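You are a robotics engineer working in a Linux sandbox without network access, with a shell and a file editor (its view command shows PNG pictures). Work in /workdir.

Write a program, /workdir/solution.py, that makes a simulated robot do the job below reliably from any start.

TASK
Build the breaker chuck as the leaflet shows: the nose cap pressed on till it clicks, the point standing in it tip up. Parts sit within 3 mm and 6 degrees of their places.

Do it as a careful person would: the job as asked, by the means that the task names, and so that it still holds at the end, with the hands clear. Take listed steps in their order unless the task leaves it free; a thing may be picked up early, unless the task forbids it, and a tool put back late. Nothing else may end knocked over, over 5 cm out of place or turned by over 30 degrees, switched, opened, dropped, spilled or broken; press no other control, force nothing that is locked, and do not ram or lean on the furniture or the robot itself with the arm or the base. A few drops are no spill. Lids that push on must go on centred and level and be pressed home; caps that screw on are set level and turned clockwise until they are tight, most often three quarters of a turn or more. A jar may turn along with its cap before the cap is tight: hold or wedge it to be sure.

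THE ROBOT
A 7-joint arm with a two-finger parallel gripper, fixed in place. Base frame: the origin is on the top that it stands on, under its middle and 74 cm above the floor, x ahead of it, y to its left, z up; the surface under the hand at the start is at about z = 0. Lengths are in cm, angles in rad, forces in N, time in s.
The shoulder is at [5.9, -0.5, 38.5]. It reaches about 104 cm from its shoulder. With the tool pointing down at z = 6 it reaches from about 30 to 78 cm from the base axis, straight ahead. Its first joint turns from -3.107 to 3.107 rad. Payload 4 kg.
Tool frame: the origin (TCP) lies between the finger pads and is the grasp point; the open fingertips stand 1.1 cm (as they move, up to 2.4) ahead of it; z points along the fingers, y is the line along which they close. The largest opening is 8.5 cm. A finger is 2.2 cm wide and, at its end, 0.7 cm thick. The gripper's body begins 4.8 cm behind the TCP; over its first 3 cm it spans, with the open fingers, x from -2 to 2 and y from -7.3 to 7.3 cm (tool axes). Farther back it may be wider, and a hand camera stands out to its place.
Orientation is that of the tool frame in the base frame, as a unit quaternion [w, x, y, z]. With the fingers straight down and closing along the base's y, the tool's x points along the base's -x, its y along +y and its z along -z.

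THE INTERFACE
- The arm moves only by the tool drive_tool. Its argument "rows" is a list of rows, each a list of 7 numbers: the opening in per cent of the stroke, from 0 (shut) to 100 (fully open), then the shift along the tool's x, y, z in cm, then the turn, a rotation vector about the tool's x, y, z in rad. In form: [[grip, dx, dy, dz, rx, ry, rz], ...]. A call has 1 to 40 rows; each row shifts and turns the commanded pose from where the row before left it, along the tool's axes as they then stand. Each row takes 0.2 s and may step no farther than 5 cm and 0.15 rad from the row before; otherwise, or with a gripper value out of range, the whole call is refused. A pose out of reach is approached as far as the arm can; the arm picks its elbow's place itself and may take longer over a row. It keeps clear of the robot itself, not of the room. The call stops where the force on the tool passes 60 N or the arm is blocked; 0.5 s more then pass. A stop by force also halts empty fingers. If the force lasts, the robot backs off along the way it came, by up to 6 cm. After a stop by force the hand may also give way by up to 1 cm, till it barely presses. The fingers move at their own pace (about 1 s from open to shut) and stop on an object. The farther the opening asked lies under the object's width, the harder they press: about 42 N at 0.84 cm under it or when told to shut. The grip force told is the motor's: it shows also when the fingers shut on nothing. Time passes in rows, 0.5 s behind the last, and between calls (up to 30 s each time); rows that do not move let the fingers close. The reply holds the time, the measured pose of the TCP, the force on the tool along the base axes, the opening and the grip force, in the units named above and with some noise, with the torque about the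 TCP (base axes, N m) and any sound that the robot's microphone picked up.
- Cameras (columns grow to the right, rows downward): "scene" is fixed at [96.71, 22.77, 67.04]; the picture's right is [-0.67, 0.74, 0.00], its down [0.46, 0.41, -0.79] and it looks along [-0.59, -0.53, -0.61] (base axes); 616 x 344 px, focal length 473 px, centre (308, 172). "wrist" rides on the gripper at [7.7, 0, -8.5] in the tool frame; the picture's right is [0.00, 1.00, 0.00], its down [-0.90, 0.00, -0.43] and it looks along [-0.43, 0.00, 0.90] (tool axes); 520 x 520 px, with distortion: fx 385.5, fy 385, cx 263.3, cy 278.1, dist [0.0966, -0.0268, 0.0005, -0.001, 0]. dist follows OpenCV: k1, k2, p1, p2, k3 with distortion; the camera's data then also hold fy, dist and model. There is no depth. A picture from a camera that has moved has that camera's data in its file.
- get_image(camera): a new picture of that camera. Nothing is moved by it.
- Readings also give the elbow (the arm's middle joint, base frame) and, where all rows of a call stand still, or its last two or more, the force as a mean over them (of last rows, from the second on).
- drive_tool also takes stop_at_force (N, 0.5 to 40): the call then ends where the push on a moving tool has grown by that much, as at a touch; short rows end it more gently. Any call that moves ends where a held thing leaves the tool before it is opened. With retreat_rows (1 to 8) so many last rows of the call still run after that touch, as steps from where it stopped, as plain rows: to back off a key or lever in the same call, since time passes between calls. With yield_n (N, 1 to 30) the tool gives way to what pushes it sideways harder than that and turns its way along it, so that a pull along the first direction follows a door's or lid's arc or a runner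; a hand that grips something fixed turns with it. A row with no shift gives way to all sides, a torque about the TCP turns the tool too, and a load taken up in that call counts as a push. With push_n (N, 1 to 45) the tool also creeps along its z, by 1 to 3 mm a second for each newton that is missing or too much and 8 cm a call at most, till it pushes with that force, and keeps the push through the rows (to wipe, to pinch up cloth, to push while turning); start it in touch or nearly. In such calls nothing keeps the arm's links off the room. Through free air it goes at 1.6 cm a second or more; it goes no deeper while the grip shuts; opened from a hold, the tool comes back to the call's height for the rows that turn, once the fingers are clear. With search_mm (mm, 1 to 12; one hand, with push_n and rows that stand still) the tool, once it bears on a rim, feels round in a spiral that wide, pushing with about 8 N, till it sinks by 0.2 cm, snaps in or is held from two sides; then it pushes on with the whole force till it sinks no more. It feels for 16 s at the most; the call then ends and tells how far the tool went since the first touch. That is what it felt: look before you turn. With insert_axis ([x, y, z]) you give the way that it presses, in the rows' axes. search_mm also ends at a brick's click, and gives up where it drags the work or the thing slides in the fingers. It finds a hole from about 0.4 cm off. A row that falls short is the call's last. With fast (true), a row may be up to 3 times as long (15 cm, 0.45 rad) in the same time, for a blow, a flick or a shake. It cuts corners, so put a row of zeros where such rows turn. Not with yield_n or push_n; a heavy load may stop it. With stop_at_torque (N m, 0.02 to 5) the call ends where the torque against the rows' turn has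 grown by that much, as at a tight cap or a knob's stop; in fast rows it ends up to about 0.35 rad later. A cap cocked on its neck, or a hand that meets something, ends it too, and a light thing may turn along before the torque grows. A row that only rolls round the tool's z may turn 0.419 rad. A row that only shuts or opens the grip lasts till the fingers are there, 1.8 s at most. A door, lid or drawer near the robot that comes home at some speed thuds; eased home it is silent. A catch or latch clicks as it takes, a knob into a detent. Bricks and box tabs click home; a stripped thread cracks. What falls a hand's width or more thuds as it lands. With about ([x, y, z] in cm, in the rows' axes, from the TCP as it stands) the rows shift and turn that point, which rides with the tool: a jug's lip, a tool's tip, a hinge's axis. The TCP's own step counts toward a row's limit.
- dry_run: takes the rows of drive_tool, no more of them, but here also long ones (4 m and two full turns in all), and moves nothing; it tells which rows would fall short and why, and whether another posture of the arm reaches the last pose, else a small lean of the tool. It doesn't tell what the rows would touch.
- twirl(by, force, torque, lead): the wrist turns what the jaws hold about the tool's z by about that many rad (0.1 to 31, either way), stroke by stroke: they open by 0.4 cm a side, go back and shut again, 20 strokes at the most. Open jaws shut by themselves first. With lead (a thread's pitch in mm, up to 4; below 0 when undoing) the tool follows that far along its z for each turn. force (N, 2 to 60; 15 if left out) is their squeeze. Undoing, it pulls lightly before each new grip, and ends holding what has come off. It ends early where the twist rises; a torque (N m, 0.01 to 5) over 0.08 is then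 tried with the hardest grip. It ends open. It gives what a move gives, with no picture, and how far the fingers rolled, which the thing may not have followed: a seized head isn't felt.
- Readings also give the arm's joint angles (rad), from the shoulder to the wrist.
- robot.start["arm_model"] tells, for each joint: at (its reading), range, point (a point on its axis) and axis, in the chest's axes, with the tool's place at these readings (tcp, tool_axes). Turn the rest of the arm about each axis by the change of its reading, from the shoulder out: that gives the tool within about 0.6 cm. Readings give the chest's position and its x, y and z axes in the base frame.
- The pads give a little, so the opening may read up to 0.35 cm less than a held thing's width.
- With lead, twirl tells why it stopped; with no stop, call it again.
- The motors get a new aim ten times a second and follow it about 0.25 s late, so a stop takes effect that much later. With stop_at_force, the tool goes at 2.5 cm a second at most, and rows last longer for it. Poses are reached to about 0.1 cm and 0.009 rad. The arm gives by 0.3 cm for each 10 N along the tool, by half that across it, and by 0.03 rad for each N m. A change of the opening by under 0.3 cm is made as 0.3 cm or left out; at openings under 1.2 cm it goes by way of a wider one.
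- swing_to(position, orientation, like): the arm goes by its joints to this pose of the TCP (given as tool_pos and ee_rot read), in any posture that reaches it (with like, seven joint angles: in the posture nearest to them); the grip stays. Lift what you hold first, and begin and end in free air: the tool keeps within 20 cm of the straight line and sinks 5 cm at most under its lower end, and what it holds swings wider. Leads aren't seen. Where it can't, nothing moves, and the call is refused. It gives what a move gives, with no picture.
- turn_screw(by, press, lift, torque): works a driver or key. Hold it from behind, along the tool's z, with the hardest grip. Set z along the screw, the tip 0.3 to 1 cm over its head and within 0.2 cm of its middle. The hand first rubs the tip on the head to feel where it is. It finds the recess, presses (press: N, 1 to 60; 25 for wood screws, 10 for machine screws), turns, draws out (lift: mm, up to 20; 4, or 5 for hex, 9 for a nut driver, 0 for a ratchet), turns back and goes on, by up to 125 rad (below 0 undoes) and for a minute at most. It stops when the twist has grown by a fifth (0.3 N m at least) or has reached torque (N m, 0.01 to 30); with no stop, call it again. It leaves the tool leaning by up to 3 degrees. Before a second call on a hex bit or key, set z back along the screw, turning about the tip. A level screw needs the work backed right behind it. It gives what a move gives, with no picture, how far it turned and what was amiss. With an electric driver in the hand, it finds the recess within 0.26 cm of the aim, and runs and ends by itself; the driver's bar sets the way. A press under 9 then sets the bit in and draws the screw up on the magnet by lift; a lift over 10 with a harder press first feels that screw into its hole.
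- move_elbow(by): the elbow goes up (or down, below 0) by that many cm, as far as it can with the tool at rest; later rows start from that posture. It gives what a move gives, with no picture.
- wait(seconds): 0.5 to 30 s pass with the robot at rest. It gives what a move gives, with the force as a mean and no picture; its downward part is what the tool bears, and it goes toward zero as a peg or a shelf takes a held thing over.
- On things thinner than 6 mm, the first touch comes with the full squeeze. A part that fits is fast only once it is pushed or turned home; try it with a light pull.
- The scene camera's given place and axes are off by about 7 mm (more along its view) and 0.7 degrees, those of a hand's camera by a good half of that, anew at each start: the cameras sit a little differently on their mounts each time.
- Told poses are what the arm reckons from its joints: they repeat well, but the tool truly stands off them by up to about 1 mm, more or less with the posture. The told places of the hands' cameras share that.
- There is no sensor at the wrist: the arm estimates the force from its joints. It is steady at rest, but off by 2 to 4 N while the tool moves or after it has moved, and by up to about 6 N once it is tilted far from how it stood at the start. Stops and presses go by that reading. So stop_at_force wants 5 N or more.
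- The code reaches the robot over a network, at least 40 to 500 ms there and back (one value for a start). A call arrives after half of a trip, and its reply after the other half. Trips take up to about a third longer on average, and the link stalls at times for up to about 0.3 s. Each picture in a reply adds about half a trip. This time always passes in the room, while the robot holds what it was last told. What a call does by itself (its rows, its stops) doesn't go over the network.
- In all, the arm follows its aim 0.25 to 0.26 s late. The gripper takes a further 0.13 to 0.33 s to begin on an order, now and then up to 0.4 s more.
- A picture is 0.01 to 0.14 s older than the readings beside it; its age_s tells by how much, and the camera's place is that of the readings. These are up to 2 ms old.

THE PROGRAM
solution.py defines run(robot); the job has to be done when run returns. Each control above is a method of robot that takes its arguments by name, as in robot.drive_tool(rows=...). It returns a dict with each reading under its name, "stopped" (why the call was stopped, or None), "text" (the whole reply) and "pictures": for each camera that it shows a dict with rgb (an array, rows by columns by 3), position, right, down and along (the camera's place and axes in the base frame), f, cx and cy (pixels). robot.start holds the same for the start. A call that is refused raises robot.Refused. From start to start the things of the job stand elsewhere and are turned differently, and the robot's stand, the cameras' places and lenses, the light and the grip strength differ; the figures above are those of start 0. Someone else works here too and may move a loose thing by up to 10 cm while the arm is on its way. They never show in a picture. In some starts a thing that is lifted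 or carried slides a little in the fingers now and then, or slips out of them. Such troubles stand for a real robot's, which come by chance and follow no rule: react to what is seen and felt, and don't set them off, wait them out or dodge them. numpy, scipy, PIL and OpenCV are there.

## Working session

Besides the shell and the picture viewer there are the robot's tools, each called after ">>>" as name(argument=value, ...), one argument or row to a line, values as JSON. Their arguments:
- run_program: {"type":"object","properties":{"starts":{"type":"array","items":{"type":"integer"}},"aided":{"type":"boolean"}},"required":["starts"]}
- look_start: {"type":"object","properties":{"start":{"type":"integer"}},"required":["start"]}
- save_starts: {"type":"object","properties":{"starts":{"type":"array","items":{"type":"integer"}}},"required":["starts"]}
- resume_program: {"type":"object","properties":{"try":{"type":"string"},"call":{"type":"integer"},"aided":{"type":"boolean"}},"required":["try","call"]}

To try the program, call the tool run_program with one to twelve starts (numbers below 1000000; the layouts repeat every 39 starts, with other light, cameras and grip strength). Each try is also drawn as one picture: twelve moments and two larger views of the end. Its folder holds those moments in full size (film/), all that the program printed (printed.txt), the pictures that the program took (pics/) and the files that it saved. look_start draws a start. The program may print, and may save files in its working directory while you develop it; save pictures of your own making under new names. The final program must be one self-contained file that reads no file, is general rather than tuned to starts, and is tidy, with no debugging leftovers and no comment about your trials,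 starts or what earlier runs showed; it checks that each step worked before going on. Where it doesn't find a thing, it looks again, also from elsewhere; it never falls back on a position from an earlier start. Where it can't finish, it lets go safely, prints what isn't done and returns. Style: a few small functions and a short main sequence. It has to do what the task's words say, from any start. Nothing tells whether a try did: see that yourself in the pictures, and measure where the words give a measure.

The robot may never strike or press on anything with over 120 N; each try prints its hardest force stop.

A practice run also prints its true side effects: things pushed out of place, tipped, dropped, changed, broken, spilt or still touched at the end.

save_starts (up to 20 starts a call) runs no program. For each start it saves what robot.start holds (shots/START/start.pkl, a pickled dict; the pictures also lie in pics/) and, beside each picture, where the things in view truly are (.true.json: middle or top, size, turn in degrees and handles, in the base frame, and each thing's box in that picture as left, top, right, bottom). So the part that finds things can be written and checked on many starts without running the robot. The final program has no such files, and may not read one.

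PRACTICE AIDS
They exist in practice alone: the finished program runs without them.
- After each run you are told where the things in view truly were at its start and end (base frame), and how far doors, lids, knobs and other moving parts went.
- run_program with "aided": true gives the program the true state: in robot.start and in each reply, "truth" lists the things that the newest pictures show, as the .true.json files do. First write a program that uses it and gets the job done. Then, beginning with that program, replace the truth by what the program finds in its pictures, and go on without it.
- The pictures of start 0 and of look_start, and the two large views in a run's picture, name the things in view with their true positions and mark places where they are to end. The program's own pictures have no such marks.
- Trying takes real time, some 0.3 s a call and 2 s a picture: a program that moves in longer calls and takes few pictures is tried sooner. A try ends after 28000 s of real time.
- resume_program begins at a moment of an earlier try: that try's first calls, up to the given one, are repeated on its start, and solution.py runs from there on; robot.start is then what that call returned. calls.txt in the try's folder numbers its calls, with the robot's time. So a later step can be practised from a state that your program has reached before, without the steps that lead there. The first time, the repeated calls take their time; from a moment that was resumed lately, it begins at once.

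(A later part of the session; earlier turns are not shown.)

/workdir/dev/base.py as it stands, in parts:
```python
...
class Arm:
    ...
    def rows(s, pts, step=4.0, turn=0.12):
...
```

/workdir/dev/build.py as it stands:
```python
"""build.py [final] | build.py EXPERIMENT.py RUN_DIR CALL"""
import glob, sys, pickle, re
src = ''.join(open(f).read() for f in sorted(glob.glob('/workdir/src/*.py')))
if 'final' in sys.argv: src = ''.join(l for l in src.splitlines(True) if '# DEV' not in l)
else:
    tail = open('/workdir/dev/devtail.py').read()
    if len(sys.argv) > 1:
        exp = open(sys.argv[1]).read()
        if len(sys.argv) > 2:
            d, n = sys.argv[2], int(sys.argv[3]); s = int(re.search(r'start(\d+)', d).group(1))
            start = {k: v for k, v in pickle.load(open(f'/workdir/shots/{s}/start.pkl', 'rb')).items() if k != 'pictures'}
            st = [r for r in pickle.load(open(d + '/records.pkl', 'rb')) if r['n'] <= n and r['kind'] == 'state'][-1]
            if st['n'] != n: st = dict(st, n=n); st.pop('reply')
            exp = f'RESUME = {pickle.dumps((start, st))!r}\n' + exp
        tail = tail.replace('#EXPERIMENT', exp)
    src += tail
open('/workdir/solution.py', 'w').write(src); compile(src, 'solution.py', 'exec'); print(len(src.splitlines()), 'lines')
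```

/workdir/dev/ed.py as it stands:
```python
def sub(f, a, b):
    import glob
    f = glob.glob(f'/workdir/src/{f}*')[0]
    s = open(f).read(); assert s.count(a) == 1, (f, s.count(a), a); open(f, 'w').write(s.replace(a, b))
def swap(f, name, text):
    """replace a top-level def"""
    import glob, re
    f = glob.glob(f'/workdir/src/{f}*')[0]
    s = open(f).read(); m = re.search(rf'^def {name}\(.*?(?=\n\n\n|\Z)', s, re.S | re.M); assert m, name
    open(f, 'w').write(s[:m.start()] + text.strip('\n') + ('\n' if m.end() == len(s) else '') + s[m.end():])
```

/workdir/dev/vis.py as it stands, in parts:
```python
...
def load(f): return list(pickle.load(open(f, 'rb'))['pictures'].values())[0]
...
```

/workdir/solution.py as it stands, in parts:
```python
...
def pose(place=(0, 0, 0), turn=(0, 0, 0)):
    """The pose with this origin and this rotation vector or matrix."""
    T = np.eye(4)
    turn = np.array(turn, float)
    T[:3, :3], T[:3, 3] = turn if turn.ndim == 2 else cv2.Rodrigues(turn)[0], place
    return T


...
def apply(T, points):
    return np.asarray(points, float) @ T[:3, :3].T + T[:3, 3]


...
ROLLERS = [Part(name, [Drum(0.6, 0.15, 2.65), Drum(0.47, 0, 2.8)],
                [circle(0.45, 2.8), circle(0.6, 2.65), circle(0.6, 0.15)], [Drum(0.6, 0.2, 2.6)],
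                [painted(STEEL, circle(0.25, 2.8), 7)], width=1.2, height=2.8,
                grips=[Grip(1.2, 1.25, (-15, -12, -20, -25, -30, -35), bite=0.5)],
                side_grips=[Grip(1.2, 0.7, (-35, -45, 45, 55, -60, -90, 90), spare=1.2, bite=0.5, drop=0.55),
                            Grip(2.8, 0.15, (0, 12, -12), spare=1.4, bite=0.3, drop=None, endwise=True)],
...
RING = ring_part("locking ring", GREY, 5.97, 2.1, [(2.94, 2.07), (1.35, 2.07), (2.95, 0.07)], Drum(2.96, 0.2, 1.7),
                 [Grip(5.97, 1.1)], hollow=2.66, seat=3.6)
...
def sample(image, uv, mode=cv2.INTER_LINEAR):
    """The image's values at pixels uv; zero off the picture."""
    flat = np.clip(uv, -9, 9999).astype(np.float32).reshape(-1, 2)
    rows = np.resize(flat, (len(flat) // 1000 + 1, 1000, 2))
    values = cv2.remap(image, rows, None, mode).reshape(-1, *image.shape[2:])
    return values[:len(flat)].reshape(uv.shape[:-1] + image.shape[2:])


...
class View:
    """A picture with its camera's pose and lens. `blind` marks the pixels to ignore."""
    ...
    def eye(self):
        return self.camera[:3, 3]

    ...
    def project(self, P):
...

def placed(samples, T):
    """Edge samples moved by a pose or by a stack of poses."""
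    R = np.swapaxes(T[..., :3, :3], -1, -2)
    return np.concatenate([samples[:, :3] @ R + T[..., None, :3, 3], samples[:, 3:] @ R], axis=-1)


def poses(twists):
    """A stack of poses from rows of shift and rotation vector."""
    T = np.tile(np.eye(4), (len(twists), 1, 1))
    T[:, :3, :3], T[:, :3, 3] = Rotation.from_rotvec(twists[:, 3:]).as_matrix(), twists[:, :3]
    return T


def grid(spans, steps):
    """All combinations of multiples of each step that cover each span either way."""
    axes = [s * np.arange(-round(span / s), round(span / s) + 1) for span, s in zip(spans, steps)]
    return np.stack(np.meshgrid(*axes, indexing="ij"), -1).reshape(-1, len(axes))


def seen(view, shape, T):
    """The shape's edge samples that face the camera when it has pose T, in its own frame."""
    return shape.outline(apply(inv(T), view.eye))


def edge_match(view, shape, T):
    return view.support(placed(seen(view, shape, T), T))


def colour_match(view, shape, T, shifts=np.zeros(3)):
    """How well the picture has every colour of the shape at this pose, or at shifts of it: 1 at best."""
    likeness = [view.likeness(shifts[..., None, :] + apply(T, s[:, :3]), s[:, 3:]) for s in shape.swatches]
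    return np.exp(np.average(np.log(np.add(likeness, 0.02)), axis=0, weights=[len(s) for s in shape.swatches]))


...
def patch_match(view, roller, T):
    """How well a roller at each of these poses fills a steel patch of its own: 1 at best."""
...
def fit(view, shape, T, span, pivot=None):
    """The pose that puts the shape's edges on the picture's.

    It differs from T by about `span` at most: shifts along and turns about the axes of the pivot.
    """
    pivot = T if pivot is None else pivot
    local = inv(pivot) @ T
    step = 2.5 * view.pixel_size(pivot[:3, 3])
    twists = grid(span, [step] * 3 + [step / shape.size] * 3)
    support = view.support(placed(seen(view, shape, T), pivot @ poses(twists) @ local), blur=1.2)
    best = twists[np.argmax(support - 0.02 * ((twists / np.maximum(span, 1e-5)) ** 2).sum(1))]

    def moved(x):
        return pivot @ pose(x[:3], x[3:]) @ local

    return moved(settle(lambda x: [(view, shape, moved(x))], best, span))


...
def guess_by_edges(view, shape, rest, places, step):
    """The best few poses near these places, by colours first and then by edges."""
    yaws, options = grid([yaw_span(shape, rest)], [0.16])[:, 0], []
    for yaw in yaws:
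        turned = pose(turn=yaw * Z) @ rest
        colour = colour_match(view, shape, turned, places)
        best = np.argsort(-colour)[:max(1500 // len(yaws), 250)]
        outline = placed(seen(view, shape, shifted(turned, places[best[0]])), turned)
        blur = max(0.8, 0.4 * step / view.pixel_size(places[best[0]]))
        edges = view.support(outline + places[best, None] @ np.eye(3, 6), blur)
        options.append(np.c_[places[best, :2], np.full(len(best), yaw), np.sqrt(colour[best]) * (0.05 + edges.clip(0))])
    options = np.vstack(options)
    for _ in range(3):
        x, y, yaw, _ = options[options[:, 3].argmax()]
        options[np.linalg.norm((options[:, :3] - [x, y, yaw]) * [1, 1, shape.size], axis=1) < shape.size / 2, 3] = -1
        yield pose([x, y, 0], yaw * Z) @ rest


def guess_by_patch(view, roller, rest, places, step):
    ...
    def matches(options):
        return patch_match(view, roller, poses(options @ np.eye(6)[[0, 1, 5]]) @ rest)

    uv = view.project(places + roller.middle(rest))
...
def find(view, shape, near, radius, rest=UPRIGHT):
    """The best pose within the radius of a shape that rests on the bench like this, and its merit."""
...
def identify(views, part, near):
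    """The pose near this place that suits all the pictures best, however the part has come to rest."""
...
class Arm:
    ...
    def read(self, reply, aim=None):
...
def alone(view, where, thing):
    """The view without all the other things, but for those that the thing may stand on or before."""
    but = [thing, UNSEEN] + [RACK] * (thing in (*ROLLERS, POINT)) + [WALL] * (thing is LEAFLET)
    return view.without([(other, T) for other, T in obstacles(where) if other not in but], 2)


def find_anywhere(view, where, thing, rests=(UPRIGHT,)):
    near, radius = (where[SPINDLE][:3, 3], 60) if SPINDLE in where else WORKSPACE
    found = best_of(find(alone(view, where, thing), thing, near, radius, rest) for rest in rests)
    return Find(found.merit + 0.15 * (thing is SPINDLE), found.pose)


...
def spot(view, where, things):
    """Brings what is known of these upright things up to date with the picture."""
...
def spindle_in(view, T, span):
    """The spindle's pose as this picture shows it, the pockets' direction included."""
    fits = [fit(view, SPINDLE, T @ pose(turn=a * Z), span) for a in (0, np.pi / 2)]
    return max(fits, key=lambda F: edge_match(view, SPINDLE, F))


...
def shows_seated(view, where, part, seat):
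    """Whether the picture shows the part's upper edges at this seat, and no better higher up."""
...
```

>>> run_program(
  starts=[132,133,134,135,136,137,138,139,140,141,142,143],
  aided=false,
)

```text
start 132: the program ran to its end; ended at 531 s after 253 calls; force stops 0; side effects: none; picture: runs/032_start132/film.png
truly, at the start (base frame, cm): locking roller middle [35.3, 25.6, 3.4], turned 9.0 degrees; locking roller middle [39.5, 26.3, 3.4], turned 9.0 degrees; locking ring middle [69.7, 36.5, 1.1], turned 0.0 degrees; coil spring middle [46.4, 30.1, 1.2], turned 153.0 degrees; buffer ring middle [66.0, 27.2, 0.6], turned -143.0 degrees; grip sleeve middle [79.1, 42.5, 2.0], turned -134.0 degrees; short breaker point middle [30.8, 24.9, 8.4], turned 9.0 degrees; rubber nose cap middle [45.1, 7.0, 0.9], turned 153.0 degrees; chuck leaflet middle [48.9, 53.8, 13.3], turned 3.0 degrees
truly, at the end (base frame, cm): locking ring middle [54.5, 24.7, 4.7], turned -3.0 degrees; grip sleeve middle [54.6, 24.7, 7.7], turned 130.0 degrees; short breaker point middle [54.5, 24.6, 14.0], turned -81.0 degrees; rubber nose cap middle [54.5, 24.6, 10.7], turned 102.0 degrees
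Trying again: the buffer ring isn't between the fingers.
The chuck is built.

start 133: the program ran to its end; ended at 530 s after 258 calls; force stops 0; side effects: none; picture: runs/032_start133/film.png
truly, at the start (base frame, cm): locking roller middle [30.3, 30.6, 3.4], turned 9.0 degrees; locking roller middle [34.5, 31.3, 3.4], turned 9.0 degrees; locking ring middle [55.8, 39.6, 1.1], turned -18.0 degrees; coil spring middle [58.1, 21.1, 1.2], turned -61.0 degrees; buffer ring middle [76.2, 41.7, 0.6], turned -7.0 degrees; grip sleeve middle [64.5, 40.1, 2.0], turned -167.0 degrees; short breaker point middle [25.8, 29.9, 8.4], turned 9.0 degrees; rubber nose cap middle [70.2, 21.1, 0.9], turned -150.0 degrees; chuck leaflet middle [44.1, 58.8, 13.3], turned 11.0 degrees
truly, at the end (base frame, cm): locking ring middle [49.5, 29.7, 4.7], turned -4.0 degrees; grip sleeve middle [49.6, 29.6, 7.7], turned 172.0 degrees; short breaker point middle [49.5, 29.6, 14.0], turned -79.0 degrees; rubber nose cap middle [49.5, 29.6, 10.7], turned -141.0 degrees
Trying again: the locking ring isn't between the fingers.
The chuck is built.

start 134: the program ran to its end; ended at 526 s after 230 calls; force stops 0; side effects: none; picture: runs/032_start134/film.png
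truly, at the start (base frame, cm): locking roller middle [30.3, 30.6, 3.4], turned 9.0 degrees; locking roller middle [34.5, 31.3, 3.4], turned 9.0 degrees; locking ring middle [64.6, 35.6, 1.1], turned -165.0 degrees; coil spring middle [52.0, 19.2, 1.2], turned 77.0 degrees; buffer ring middle [70.8, 22.7, 0.6], turned 151.0 degrees; grip sleeve middle [42.2, 38.8, 2.0], turned -130.0 degrees; short breaker point middle [25.8, 29.9, 8.4], turned 9.0 degrees; rubber nose cap middle [63.0, 19.6, 0.9], turned -33.0 degrees; chuck leaflet middle [42.6, 60.4, 13.3], turned 9.0 degrees
truly, at the end (base frame, cm): locking ring middle [49.6, 29.7, 4.7], turned -155.0 degrees; grip sleeve middle [49.6, 29.6, 7.7], turned -150.0 degrees; short breaker point middle [49.5, 29.6, 14.0], turned -81.0 degrees; rubber nose cap middle [49.5, 29.6, 10.7], turned -24.0 degrees
The chuck is built.

start 135: the program ran to its end; ended at 486 s after 243 calls; force stops 0; side effects: none; picture: runs/032_start135/film.png
truly, at the start (base frame, cm): locking roller middle [25.3, 25.6, 3.4], turned 9.0 degrees; locking roller middle [29.5, 26.3, 3.4], turned 9.0 degrees; locking ring middle [53.0, 31.3, 1.1], turned 79.0 degrees; coil spring middle [37.0, 15.3, 1.2], turned -86.0 degrees; buffer ring middle [61.8, 25.7, 0.6], turned 4.0 degrees; grip sleeve middle [68.5, 56.8, 2.0], turned -12.0 degrees; short breaker point middle [20.8, 24.9, 8.4], turned 9.0 degrees; rubber nose cap middle [34.4, 21.4, 0.9], turned -162.0 degrees; chuck leaflet middle [38.1, 48.9, 13.3], turned 0.0 degrees
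truly, at the end (base frame, cm): locking ring middle [44.5, 24.7, 4.7], turned 133.0 degrees; grip sleeve middle [44.5, 24.5, 7.7], turned 42.0 degrees; short breaker point middle [44.5, 24.6, 14.0], turned -81.0 degrees; rubber nose cap middle [44.5, 24.6, 10.7], turned 177.0 degrees; chuck leaflet middle [38.1, 48.9, 13.3], turned 0.0 degrees
The chuck is built.

start 136: the program ran to its end; ended at 442 s after 227 calls; force stops 0; side effects: none; picture: runs/032_start136/film.png
truly, at the start (base frame, cm): locking roller middle [36.0, 14.4, 3.4], turned -36.0 degrees; locking roller middle [39.4, 11.9, 3.4], turned -36.0 degrees; locking ring middle [54.6, -12.4, 1.1], turned 128.0 degrees; coil spring middle [54.5, 11.3, 1.2], turned 26.0 degrees; buffer ring middle [70.6, -18.9, 0.6], turned -177.0 degrees; grip sleeve middle [78.2, -11.0, 2.0], turned 36.0 degrees; short breaker point middle [32.3, 17.1, 8.4], turned -36.0 degrees; rubber nose cap middle [40.8, 22.6, 0.9], turned 122.0 degrees; chuck leaflet middle [69.4, 21.8, 13.3], turned -35.0 degrees
truly, at the end (base frame, cm): locking ring middle [48.9, 0.1, 4.7], turned -178.0 degrees; grip sleeve middle [48.8, 0.0, 7.7], turned 138.0 degrees; short breaker point middle [48.8, 0.1, 14.0], turned -96.0 degrees; rubber nose cap middle [48.9, 0.1, 10.7], turned 87.0 degrees
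The chuck is built.

start 137: the program ran to its end; ended at 485 s after 249 calls; force stops 0; side effects: none; picture: runs/032_start137/film.png
truly, at the start (base frame, cm): locking roller middle [40.3, 25.6, 3.4], turned 9.0 degrees; locking roller middle [44.5, 26.3, 3.4], turned 9.0 degrees; locking ring middle [72.5, 18.9, 1.1], turned 18.0 degrees; coil spring middle [70.3, 31.5, 1.2], turned -172.0 degrees; buffer ring middle [78.3, 35.9, 0.6], turned 70.0 degrees; grip sleeve middle [61.6, 39.0, 2.0], turned 89.0 degrees; short breaker point middle [35.8, 24.9, 8.4], turned 9.0 degrees; rubber nose cap middle [48.8, 36.5, 0.9], turned 13.0 degrees
truly, at the end (base frame, cm): locking ring middle [59.5, 24.7, 4.7], turned 12.0 degrees; grip sleeve middle [59.6, 24.7, 7.7], turned 68.0 degrees; short breaker point middle [59.5, 24.6, 14.0], turned 67.0 degrees; rubber nose cap middle [59.5, 24.6, 10.7], turned -6.0 degrees
Trying again: the buffer ring slipped in the fingers.
The chuck is built.

start 138: the program ran to its end; ended at 510 s after 246 calls; force stops 0; side effects: none; picture: runs/032_start138/film.png
truly, at the start (base frame, cm): locking roller middle [35.3, 30.6, 3.4], turned 9.0 degrees; locking roller middle [39.5, 31.3, 3.4], turned 9.0 degrees; locking ring middle [35.0, 39.6, 1.1], turned 33.0 degrees; coil spring middle [74.8, 22.3, 1.2], turned 86.0 degrees; buffer ring middle [45.6, 33.7, 0.6], turned -49.0 degrees; grip sleeve middle [88.0, 34.4, 2.0], turned 139.0 degrees; short breaker point middle [30.8, 29.9, 8.4], turned 9.0 degrees; rubber nose cap middle [56.5, 16.7, 0.9], turned -127.0 degrees
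truly, at the end (base frame, cm): locking ring middle [54.5, 29.7, 4.7], turned -3.0 degrees; grip sleeve middle [54.6, 29.7, 7.7], turned -177.0 degrees; short breaker point middle [54.5, 29.6, 14.0], turned 54.0 degrees; rubber nose cap middle [54.5, 29.6, 10.7], turned -118.0 degrees
Trying again: the grip sleeve slipped in the fingers.
The chuck is built.

start 139: the program ran to its end; ended at 447 s after 220 calls; force stops 0; side effects: none; picture: runs/032_start139/film.png
truly, at the start (base frame, cm): locking roller middle [25.3, 30.6, 3.4], turned 9.0 degrees; locking roller middle [29.5, 31.3, 3.4], turned 9.0 degrees; locking ring middle [37.8, 38.9, 1.1], turned -121.0 degrees; coil spring middle [67.1, 49.4, 1.2], turned -131.0 degrees; buffer ring middle [60.1, 34.2, 0.6], turned 144.0 degrees; grip sleeve middle [72.0, 37.0, 2.0], turned 91.0 degrees; short breaker point middle [20.8, 29.9, 8.4], turned 9.0 degrees; rubber nose cap middle [48.2, 17.6, 0.9], turned -57.0 degrees; chuck leaflet middle [32.0, 57.4, 13.3], turned 9.0 degrees
truly, at the end (base frame, cm): locking ring middle [44.5, 29.7, 4.7], turned -97.0 degrees; grip sleeve middle [44.6, 29.7, 7.7], turned 100.0 degrees; short breaker point middle [44.5, 29.6, 14.0], turned -81.0 degrees; rubber nose cap middle [44.5, 29.6, 10.7], turned -62.0 degrees
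The chuck is built.

start 140: the program ran to its end; ended at 538 s after 256 calls; force stops 0; side effects: none; picture: runs/032_start140/film.png
truly, at the start (base frame, cm): locking roller middle [25.3, 20.6, 3.4], turned 9.0 degrees; locking roller middle [29.5, 21.3, 3.4], turned 9.0 degrees; locking ring middle [55.2, 9.7, 1.1], turned -57.0 degrees; coil spring middle [46.2, 28.4, 1.2], turned 122.0 degrees; buffer ring middle [72.0, 16.5, 0.6], turned -1.0 degrees; grip sleeve middle [58.3, 21.3, 2.0], turned 88.0 degrees; short breaker point middle [20.8, 19.9, 8.4], turned 9.0 degrees; rubber nose cap middle [21.9, 28.4, 0.9], turned -11.0 degrees
truly, at the end (base frame, cm): locking ring middle [44.5, 19.7, 4.7], turned 12.0 degrees; grip sleeve middle [44.5, 19.7, 7.7], turned 37.0 degrees; short breaker point middle [44.5, 19.6, 14.0], turned 40.0 degrees; rubber nose cap middle [44.5, 19.6, 10.7], turned -1.0 degrees; chuck leaflet middle [39.5, 51.1, 13.3], turned 9.0 degrees
The chuck is built.

start 141: the program did not end by itself; ended at 38 s after 14 calls; force stops 0; side effects: none; picture: runs/032_start141/film.png
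truly, at the start (base frame, cm): locking roller middle [35.3, 35.6, 3.4], turned 9.0 degrees; locking roller middle [39.5, 36.3, 3.4], turned 9.0 degrees; locking ring middle [47.7, 17.9, 1.1], turned 7.0 degrees; coil spring middle [42.6, 46.9, 1.2], turned -12.0 degrees; buffer ring middle [77.3, 34.1, 0.6], turned -73.0 degrees; grip sleeve middle [67.5, 42.0, 2.0], turned -15.0 degrees; short breaker point middle [30.8, 34.9, 8.4], turned 9.0 degrees; rubber nose cap middle [25.2, 28.9, 0.9], turned -56.0 degrees
truly, at the end (base frame, cm): locking roller middle [35.3, 35.6, 3.4], turned 9.0 degrees; locking roller middle [39.5, 36.3, 3.4], turned 9.0 degrees; locking ring middle [47.7, 17.9, 1.1], turned 7.0 degrees; coil spring middle [42.6, 46.9, 1.2], turned -12.0 degrees; buffer ring middle [77.3, 34.1, 0.6], turned -73.0 degrees; grip sleeve middle [67.5, 42.0, 2.0], turned -15.0 degrees; short breaker point middle [30.8, 34.9, 8.4], turned 9.0 degrees; rubber nose cap middle [25.2, 28.9, 0.9], turned -56.0 degrees; chuck leaflet middle [57.2, 66.2, 13.3], turned 12.0 degrees

start 142: the program ran to its end; ended at 868 s after 309 calls; force stops 0; side effects: none; picture: runs/032_start142/film.png
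truly, at the start (base frame, cm): locking roller middle [63.8, 34.7, 3.4], turned -126.0 degrees; locking roller middle [61.4, 31.3, 3.4], turned -126.0 degrees; locking ring middle [51.7, -18.4, 1.1], turned 120.0 degrees; coil spring middle [39.4, 3.8, 1.2], turned -20.0 degrees; buffer ring middle [39.6, 28.2, 0.6], turned -40.0 degrees; grip sleeve middle [42.2, -10.6, 2.0], turned -30.0 degrees; short breaker point middle [66.5, 38.4, 8.4], turned -126.0 degrees; rubber nose cap middle [52.8, 32.7, 0.9], turned -67.0 degrees; chuck leaflet middle [75.0, 8.8, 13.3], turned -110.0 degrees
truly, at the end (base frame, cm): locking ring middle [49.5, 21.8, 4.7], turned 162.0 degrees; grip sleeve middle [49.6, 21.7, 7.7], turned 36.0 degrees; short breaker point middle [49.6, 21.8, 14.0], turned -125.0 degrees; rubber nose cap middle [49.6, 21.9, 10.7], turned -74.0 degrees
The chuck is built.

start 143: the program ran to its end; ended at 842 s after 341 calls; force stops 0; side effects: none; picture: runs/032_start143/film.png
truly, at the start (base frame, cm): locking ring middle [56.4, 11.2, 1.1], turned -153.0 degrees; coil spring middle [30.1, 28.6, 1.2], turned 111.0 degrees; buffer ring middle [38.1, 32.8, 0.6], turned 113.0 degrees; grip sleeve middle [60.7, 31.6, 2.0], turned -60.0 degrees; short breaker point middle [20.8, 19.9, 8.4], turned 9.0 degrees; rubber nose cap middle [22.2, 25.6, 0.9], turned 66.0 degrees; chuck leaflet middle [40.1, 50.8, 13.3], turned 8.0 degrees
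truly, at the end (base frame, cm): locking ring middle [44.5, 19.7, 4.7], turned -88.0 degrees; grip sleeve middle [44.4, 19.6, 7.7], turned -29.0 degrees; short breaker point middle [44.5, 19.6, 14.0], turned -66.0 degrees; rubber nose cap middle [44.5, 19.6, 10.7], turned 30.0 degrees; chuck leaflet middle [40.1, 50.8, 13.3], turned 8.0 degrees
Trying again: the grip sleeve slipped in the fingers.
Trying again: the grip sleeve slipped in the fingers.
The chuck is built.
```

```bash
cd /workdir; ls -la runs/032_start141 runs/032_start141/pics; cat runs/032_start141/printed.txt; cat runs/032_start141/calls.txt; dmesg 2>/dev/null | tail -5; free -m
```

```text
runs/032_start141:
total 1128
drwxr-xr-x   4 agent agent    4096 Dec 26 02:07 .
drwxr-xr-x 155 agent agent    4096 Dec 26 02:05 ..
-rw-r--r--   1 agent agent     262 Jan  1  1970 calls.txt
drwxr-xr-x   2 agent agent    4096 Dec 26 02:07 film
-rw-r--r--   1 agent agent 1060943 Jan  1  1970 film.png
drwxr-xr-x   2 agent agent    4096 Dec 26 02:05 pics
-rw-r--r--   1 agent agent       0 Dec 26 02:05 printed.txt
-rw-r--r--   1 agent agent   69282 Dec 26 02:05 solution.py

runs/032_start141/pics:
total 2140
drwxr-xr-x 2 agent agent   4096 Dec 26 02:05 .
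drwxr-xr-x 4 agent agent   4096 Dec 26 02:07 ..
-rw-r--r-- 1 agent agent    194 Jan  1  1970 000_scene.json
-rw-r--r-- 1 agent agent 325659 Jan  1  1970 000_scene.png
-rw-r--r-- 1 agent agent    269 Jan  1  1970 000_wrist.json
-rw-r--r-- 1 agent agent 302700 Jan  1  1970 000_wrist.png
-rw-r--r-- 1 agent agent    275 Jan  1  1970 005_wrist.json
-rw-r--r-- 1 agent agent 313175 Jan  1  1970 005_wrist.png
-rw-r--r-- 1 agent agent    272 Jan  1  1970 008_wrist.json
-rw-r--r-- 1 agent agent 298421 Jan  1  1970 008_wrist.png
-rw-r--r-- 1 agent agent    273 Jan  1  1970 010_wrist.json
-rw-r--r-- 1 agent agent 306095 Jan  1  1970 010_wrist.png
-rw-r--r-- 1 agent agent    275 Jan  1  1970 014_wrist.json
-rw-r--r-- 1 agent agent 301367 Jan  1  1970 014_wrist.png
-rw-r--r-- 1 agent agent    277 Jan  1  1970 018_wrist.json
-rw-r--r-- 1 agent agent 298398 Jan  1  1970 018_wrist.png
1 4.9 s drive_tool
2 8.8 s swing_to
3 12.5 s swing_to
4 12.7 s get_image
5 17.2 s swing_to
6 17.3 s get_image
7 21.1 s swing_to
8 21.2 s get_image
9 26.5 s swing_to
10 30.2 s swing_to
11 30.4 s get_image
12 35.1 s swing_to
13 37.9 s swing_to
14 38.1 s get_image
               total        used        free      shared  buff/cache   available
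Mem:            3984         376        3385          13         460        3608
Swap:              0           0           0
```

View /workdir/runs/032_start141/film.png

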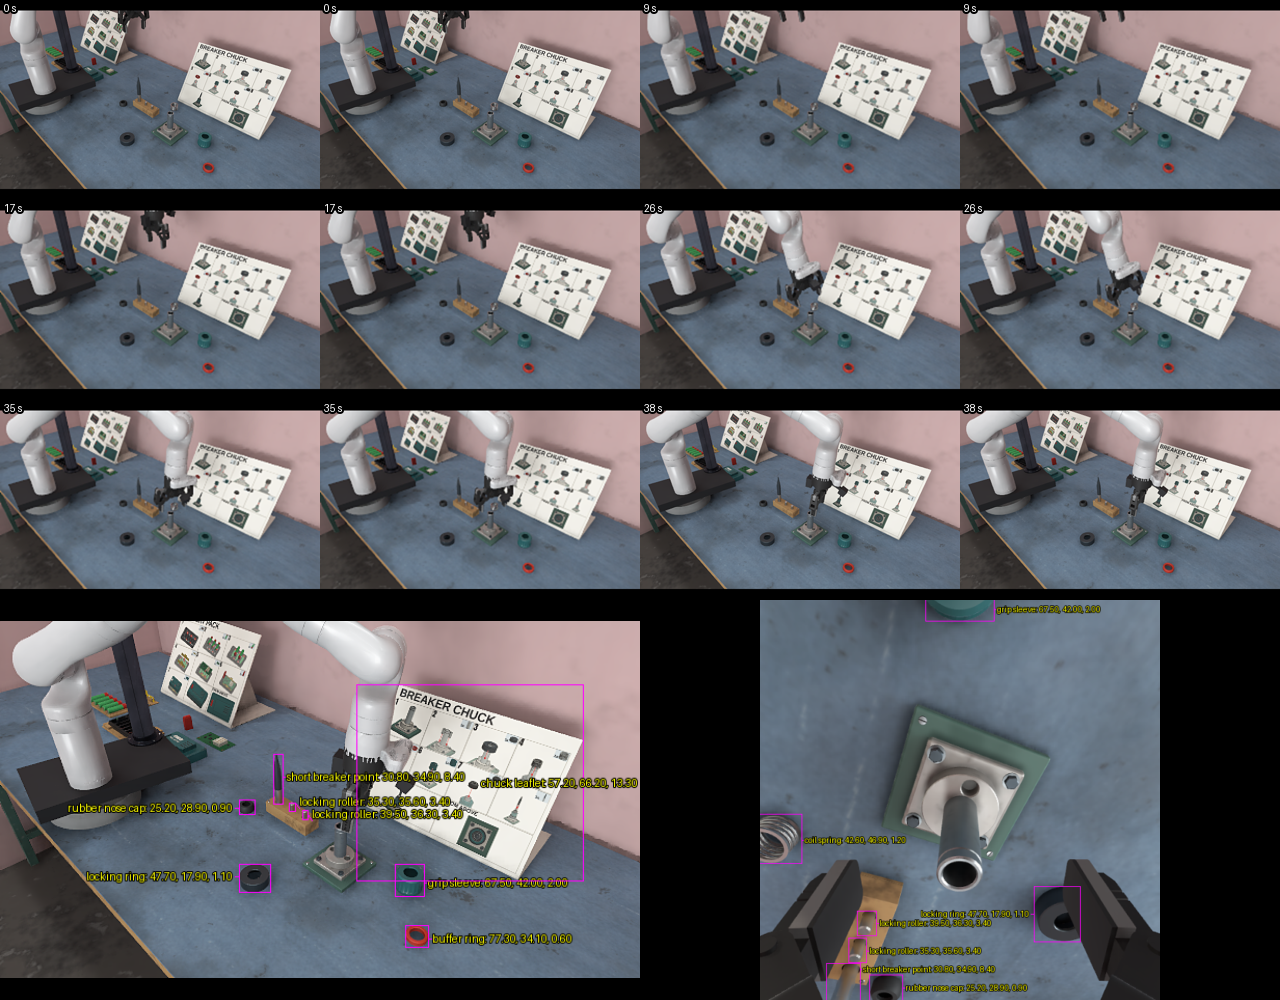

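```bash
cd /workdir && cp solution.py final_v2.py && python - <<'E'
exec(open('/workdir/dev/ed.py').read())
sub('35', '''def placed(samples, T):''', '''def in_batches(function, rows, size):
    """The function's values for all the rows, worked out batch by batch to spare memory."""
    return np.concatenate([function(rows[i:i + size]) for i in range(0, len(rows), size)])


def placed(samples, T):''')
sub('35', '''    twists = grid(span, [step] * 3 + [step / shape.size] * 3)
    support = view.support(placed(seen(view, shape, T), pivot @ poses(twists) @ local), blur=1.2)
''', '''    twists, outline = grid(span, [step] * 3 + [step / shape.size] * 3), seen(view, shape, T)
    support = in_batches(lambda some: view.support(placed(outline, pivot @ poses(some) @ local), 1.2), twists, 400)
''')
sub('35', '''        colour = colour_match(view, shape, turned, places)
''', '''        colour = in_batches(lambda some: colour_match(view, shape, turned, some), places, 5000)
''')
sub('35', '''        return patch_match(view, roller, poses(options @ np.eye(6)[[0, 1, 5]]) @ rest)
''', '''        return in_batches(lambda T: patch_match(view, roller, T), poses(options @ np.eye(6)[[0, 1, 5]]) @ rest, 2000)
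''')
E
python dev/build.py final && awk 'length>120{print FNR": "length}' solution.py; cat > dev/m1.py <<'E'
import sys,json,resource,time,numpy as np,cv2,tracemalloc,importlib,pickle
sys.path.insert(0,'/workdir')
S=importlib.import_module(sys.argv[1])
def view(f):
    p=json.load(open(f+'.json')); p['rgb']=cv2.imread(f+'.png')[...,::-1]; return S.View(p)
def m(name,fn):
    tracemalloc.start(); t=time.process_time(); r=fn(); print(f'{name:22s} peak {tracemalloc.get_traced_memory()[1]/1e6:5.0f} MB cpu {time.process_time()-t:5.2f}',r); tracemalloc.stop()
d='runs/032_start141/pics/'
w={}
m('scene',lambda:(S.spot(view(d+'000_scene'),w,[S.SPINDLE,S.RACK,S.LEAFLET,S.BUFFER,S.SLEEVE,S.SPRING,S.RING,S.CAP]),np.round(sum(T.sum() for T in w.values()),6),len(w))[1:])
m('spindle',lambda:S.spindle_in(view(d+'014_wrist'),S.pose([54.5,34.6,0],9*S.DEG*S.Z),[1.4,1.4,0.4,0.008,0.008,0.04]).sum().round(6))
v=view(d+'005_wrist')
for part in (S.ROLLERS[0],S.CAP,S.POINT,S.SPRING):
    m('anywhere '+part.name[:10],lambda:round(float(S.find_anywhere(v,w,part,part.rests).merit),6))
for thing in (S.SPINDLE,S.LEAFLET,S.RACK):
    m('anywhere '+thing.name,lambda:round(float(S.find_anywhere(v,{},thing).merit),6))
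m('rack',lambda:S.fit(view(d+'018_wrist'),S.RACK,w[S.RACK],[1.2,1.2,0,0,0,0.06]).sum().round(6))
m('identify',lambda:round(float(S.identify([view(d+'010_wrist'),view(d+'014_wrist')],S.SLEEVE,np.array([67.5,42,2])).merit),6))
T=S.pose([54.5,34.6,0],9*S.DEG*S.Z)
m('seated',lambda:S.shows_seated(view(d+'018_wrist'),{S.SPINDLE:T},S.SLEEVE,T@S.pose(5.7*S.Z)))
print('rss',resource.getrusage(0).ru_maxrss/1024)
E
python dev/m1.py final_v2; python dev/m1.py solution
```

```text
1453 lines
scene                  peak    96 MB cpu  4.18 (np.float64(731.83425), 8)
spindle                peak   498 MB cpu  1.48 92.816321
anywhere first lock    peak   105 MB cpu  0.42 0.674398
anywhere nose cap      peak    59 MB cpu  4.55 0.871838
anywhere point         peak    26 MB cpu  1.10 0.558269
anywhere coil sprin    peak    57 MB cpu  2.26 0.869492
anywhere spindle       peak    24 MB cpu  0.73 1.001123
anywhere leaflet       peak   239 MB cpu  1.42 0.754723
anywhere rack          peak    18 MB cpu  0.43 0.862474
rack                   peak    26 MB cpu  0.12 75.287516
identify               peak    59 MB cpu  7.39 0.762912
seated                 peak    32 MB cpu  0.11 False
rss 608.26953125
scene                  peak    62 MB cpu  3.05 (np.float64(731.83425), 8)
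spindle                peak    41 MB cpu  0.79 92.816321
anywhere first lock    peak    20 MB cpu  0.36 0.674398
anywhere nose cap      peak    37 MB cpu  3.33 0.871838
anywhere point         peak    26 MB cpu  0.87 0.558269
anywhere coil sprin    peak    30 MB cpu  1.70 0.869492
anywhere spindle       peak    24 MB cpu  0.68 1.001123
anywhere leaflet       peak    20 MB cpu  1.13 0.754723
anywhere rack          peak    12 MB cpu  0.40 0.862474
rack                   peak    26 MB cpu  0.11 75.287516
identify               peak    59 MB cpu  8.78 0.762912
seated                 peak    32 MB cpu  0.13 False
rss 176.55859375
```

View /workdir/runs/032_start142/film.png

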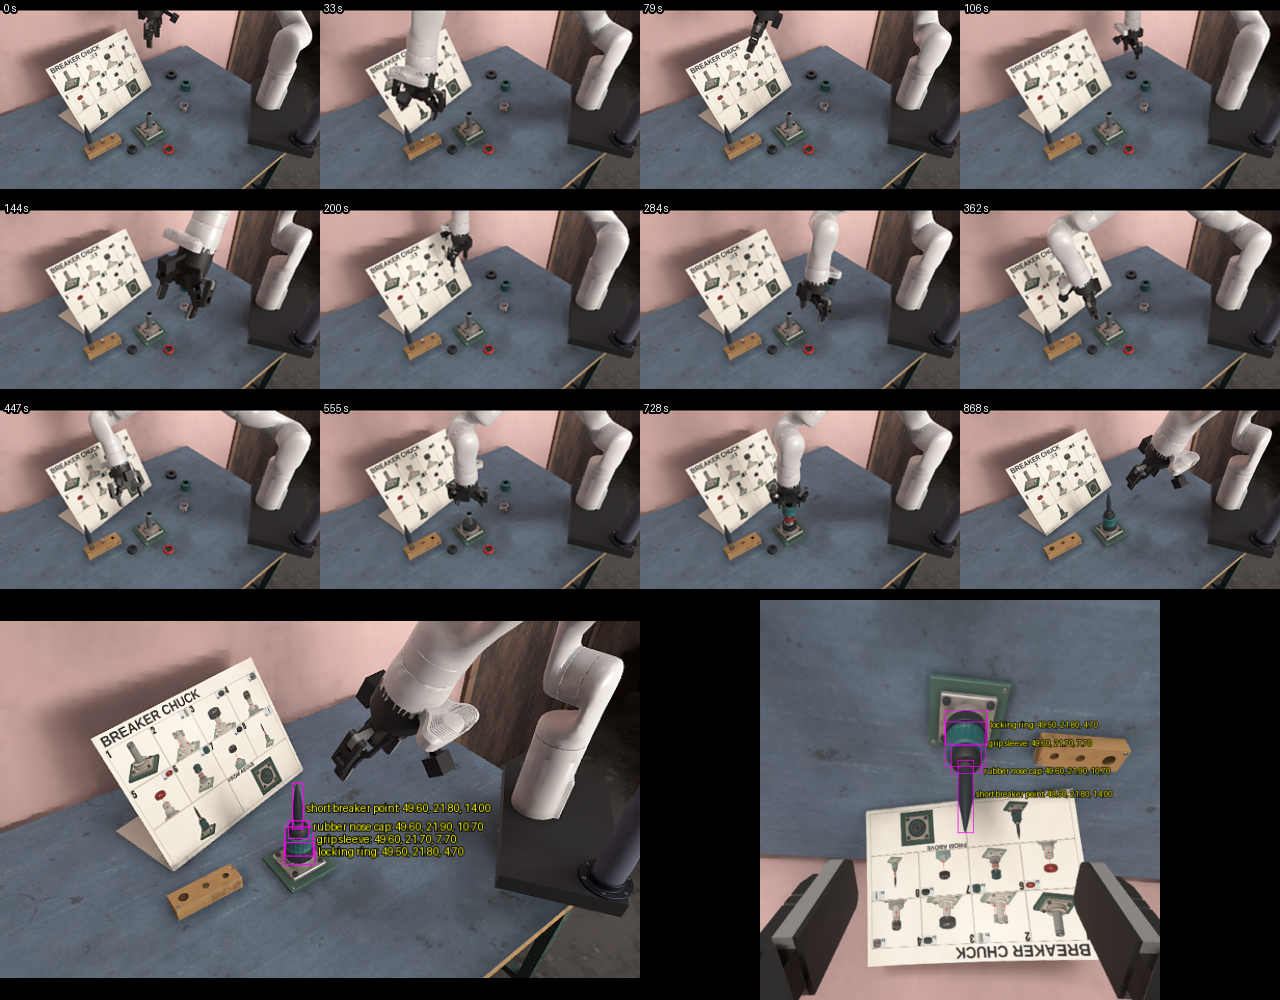

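```bash
cd /workdir && python - <<'E'
import glob,json,numpy as np
for f in sorted(glob.glob('runs/032_start142/pics/*_*.json'))[:75]:
    j=json.load(open(f)); p,a=np.array(j['position']),np.array(j['along'])
    print(f.split('/')[-1][:9],p.round(0),(p-a*p[2]/a[2])[:2].round(0),end=' | ')
E
```

```text
000_scene [25. 84. 77.] [53. -0.] | 000_wrist [47.  2. 40.] [66.  2.] | 005_wrist [51. 21. 55.] [50. 21.] | 010_wrist [51. 48. 39.] [67. 32.] | 014_wrist [57. 43. 40.] [57. 42.] | 018_wrist [36. 36. 25.] [46. 25.] | 022_wrist [56. 20. 25.] [43. 27.] | 026_wrist [65. 22. 50.] [64. 22.] | 027_scene [25. 84. 77.] [53. -0.] | 030_wrist [43. 34. 50.] [43. 34.] | 033_wrist [44. 10. 50.] [43. 10.] | 037_wrist [49. -6. 23.] [ 52. -20.] | 043_wrist [ 57. -27.  25.] [ 52. -19.] | 046_wrist [79. 22. 50.] [78. 22.] | 048_wrist [65. 46. 50.] [64. 46.] | 049_scene [25. 84. 77.] [53. -0.] | 052_wrist [36. 46. 50.] [36. 46.] | 054_wrist [27. 30. 49.] [22. 22.] | 057_wrist [45. -2. 49.] [36. -2.] | 059_wrist [65. -2. 50.] [64. -2.] | 060_scene [25. 84. 77.] [53. -0.] | 062_wrist [64.  2. 25.] [ 60. -12.] | 067_wrist [ 57. -23.  25.] [61. -8.] | 070_wrist [69. -4. 27.] [60. -2.] | 075_wrist [49.  5. 25.] [62. -3.] | 080_wrist [72. 34. 28.] [68. 37.] | 085_wrist [57. 43. 25.] [70. 36.] | 089_wrist [51. 38. 25.] [41. 27.] | 094_wrist [36. 17. 25.] [43. 30.] | 098_wrist [81. 26. 27.] [71. 29.] | 103_wrist [61. 35. 25.] [74. 27.] | 107_wrist [55. 24. 32.] [49. 21.] | 110_wrist [53. 10. 26.] [50. 24.] | 114_wrist [63. 29. 21.] [47. 20.] | 117_wrist [44. 33. 26.] [51. 20.] | 119_wrist [43. 18. 55.] [75.  9.] | 126_wrist [57. 22. 20.] [63. 38.] | 134_wrist [58. 21. 20.] [64. 37.] | 137_wrist [58. 33. 24.] [46. 16.] | 141_wrist [57. 32. 14.] [50. 22.] | 149_wrist [67. 14. 19.] [47. 26.] | 154_wrist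 [58. 26. 20.] [68. 40.] | 162_wrist [58. 26. 20.] [68. 40.] | 165_wrist [41. 11. 24.] [53. 27.] | 168_wrist [42. 12. 14.] [49. 21.] | 178_wrist [64. 11. 19.] [44. 23.] | 182_wrist [ 49. -23.  21.] [ 51. -19.] | 186_wrist [ 49. -23.  13.] [ 51. -21.] | 191_wrist [ 49. -23.  21.] [ 52. -19.] | 194_wrist [50. 16. 28.] [49. 23.] | 196_wrist [50. 16. 25.] [49. 22.] | 206_wrist [66. 12. 20.] [45. 25.] | 210_wrist [37. -1. 21.] [39.  4.] | 214_wrist [37. -1. 13.] [38.  2.] | 219_wrist [37. -1. 21.] [39.  3.] | 222_wrist [53. 18. 28.] [49. 23.] | 224_wrist [53. 18. 25.] [49. 22.] | 233_wrist [68. 11. 24.] [42. 26.] | 237_wrist [48. 29. 19.] [39. 27.] | 241_wrist [47. 29. 11.] [42. 27.] | 245_wrist [47. 29. 19.] [38. 26.] | 248_wrist [57. 22. 27.] [45. 19.] | 251_wrist [57. 22. 23.] [47. 20.] | 256_wrist [57. 22. 23.] [47. 20.] | 261_wrist [57. 22. 23.] [47. 20.] | 269_wrist [69. 11. 27.] [40. 27.] | 274_wrist [ 38. -14.  22.] [ 42. -11.] | 278_wrist [ 38. -15.  14.] [ 41. -12.] | 282_wrist [ 38. -15.  22.] [ 42. -11.] | 284_wrist [52. 17. 29.] [49. 23.] | 286_wrist [52. 17. 26.] [49. 22.] | 295_wrist [68. 11. 25.] [41. 27.] | 298_wrist [58. 36. 21.] [54. 33.] | 302_wrist [58. 35. 13.] [55. 34.] | 307_wrist [58. 35. 21.] [53. 33.] | 
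```

```bash
cd /workdir && cat > dev/m2.py <<'E'
import sys,json,numpy as np,cv2
sys.path.insert(0,'/workdir')
import solution as S
def view(f):
    p=json.load(open(f+'.json')); p['rgb']=cv2.imread(f+'.png')[...,::-1]; return S.View(p)
d='runs/032_start142/pics/'; ims=[]
for n in ('000_scene','033_wrist','037_wrist','043_wrist','182_wrist','186_wrist'):
    v=view(d+n); f=S.find(v,S.RING,np.array([51.7,-18.4,0]),4)
    T=f.pose; s=S.RING.swatches[0]
    col=S.sample(v.colour,v.project(S.apply(T,s[:,:3])))
    print(n,round(f.merit,2),T[:3,3].round(1),'edge',S.edge_match(v,S.RING,T).round(2),'colour',S.colour_match(v,S.RING,T).round(2),'top colour',col.mean(0).round(2),col.std(0).round(2))
    ims.append(cv2.resize(cv2.imread(d+n+'.png'),(400,400)))
cv2.imwrite('view/a.png',np.vstack([np.hstack(ims[:3]),np.hstack(ims[3:])]))
print(S.identify([view(d+'037_wrist'),view(d+'043_wrist')],S.RING,np.array([51.7,-18.4,1])))
E
python dev/m2.py
```

```text
000_scene 0.64 [ 53.2 -20.3  -0. ] edge 0.77 colour 0.48 top colour [ 0.19 -0.09 -0.34] [0.02 0.   0.02]
033_wrist 0.68 [ 52.1 -19.    0. ] edge 0.73 colour 0.61 top colour [ 0.13 -0.06 -0.2 ] [0.08 0.04 0.14]
037_wrist 0.62 [ 51.8 -18.    0. ] edge 0.64 colour 0.57 top colour [ 0.18 -0.09 -0.25] [0.01 0.02 0.04]
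043_wrist 0.65 [ 51.8 -19.   -0. ] edge 0.81 colour 0.45 top colour [ 0.   -0.07  0.19] [0.01 0.01 0.07]
182_wrist 0.68 [ 51.5 -18.8   0. ] edge 0.56 colour 0.93 top colour [ 0.07 -0.08 -0.26] [0.02 0.01 0.08]
186_wrist 0.54 [ 51.5 -18.6   0. ] edge 0.47 colour 0.68 top colour [ 0.06 -0.08 -0.2 ] [0.06 0.02 0.26]
Find(merit=np.float64(0.4784126038782689), pose=array([[ 1.00000000e+00,  2.54447739e-14, -1.63508136e-09,
         5.17858961e+01],
       [-2.54447739e-14,  1.00000000e+00,  1.23065477e-09,
        -1.80432249e+01],
       [ 1.63508136e-09, -1.23065477e-09,  1.00000000e+00,
         7.62649943e-11],
       [ 0.00000000e+00,  0.00000000e+00,  0.00000000e+00,
         1.00000000e+00]]))
```

View /workdir/view/a.png

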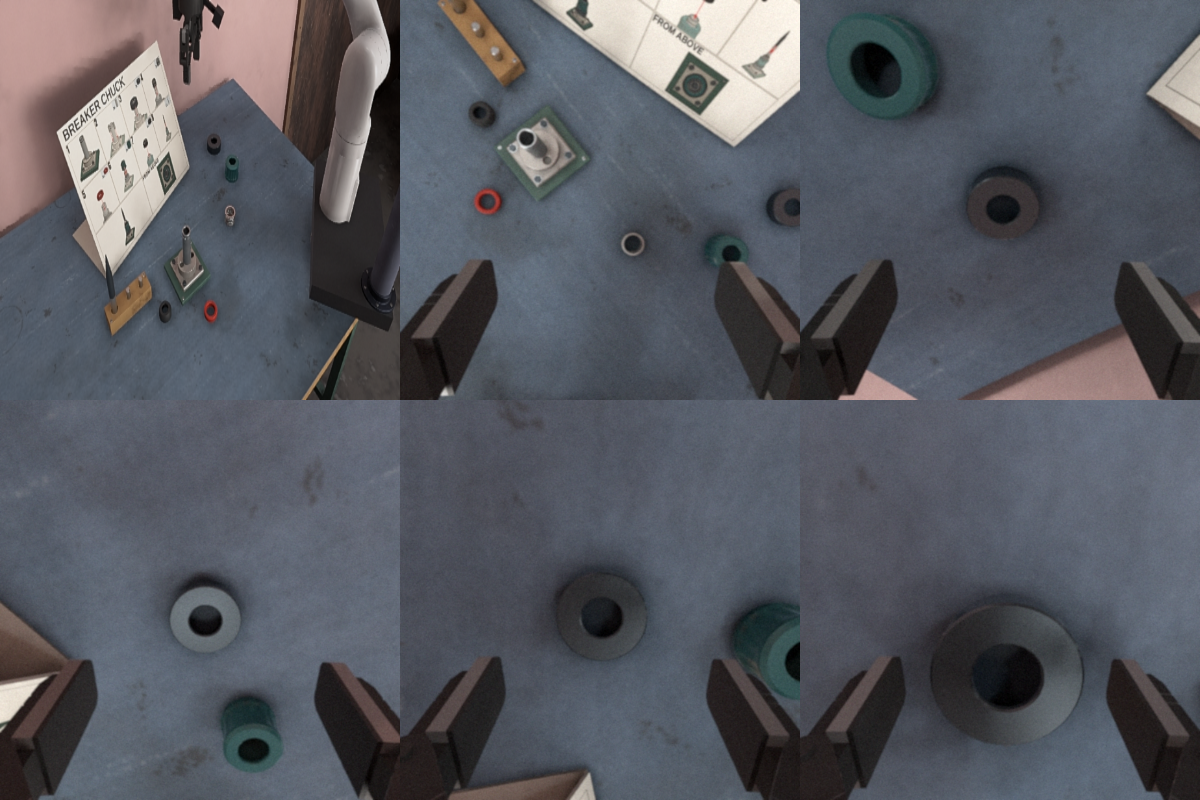

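```bash
cd /workdir && cat > dev/m3.py <<'E'
import sys,json,numpy as np,cv2
sys.path.insert(0,'/workdir')
import solution as S
def view(f):
    p=json.load(open(f+'.json')); p['rgb']=cv2.imread(f+'.png')[...,::-1]; return S.View(p)
d='runs/032_start142/pics/'; w={}; v=view(d+'000_scene')
for t in [S.SPINDLE,S.RACK,S.LEAFLET,S.BUFFER,S.SLEEVE,S.SPRING,S.RING,S.CAP]:
    f=S.find_anywhere(v,w,t); print(t.name,round(f.merit,2),f.pose[:3,3].round(1))
    if f.merit>S.SURE: w[t]=f.pose
a=S.alone(v,w,S.RING); im=cv2.imread(d+'000_scene.png'); im[a.blind>0]//=3
cv2.imwrite('view/a.png',im)
print(S.find(a,S.RING,np.array([51.7,-18.4,0]),4).merit)
E
python dev/m3.py
```

```text
spindle 0.8 [50.5 20.9  0. ]
rack 0.85 [64.9 33.8  0. ]
leaflet 0.9 [76.4  7.5  0. ]
buffer ring 0.9 [40.5 27.1 -0. ]
grip sleeve 0.67 [ 43.4 -12.3   0. ]
coil spring 0.7 [40.7  2.4 -0. ]
locking ring 0.54 [53.2 31.8 -0. ]
nose cap 0.82 [53.7 31.7 -0. ]
0.6449145412569665
```

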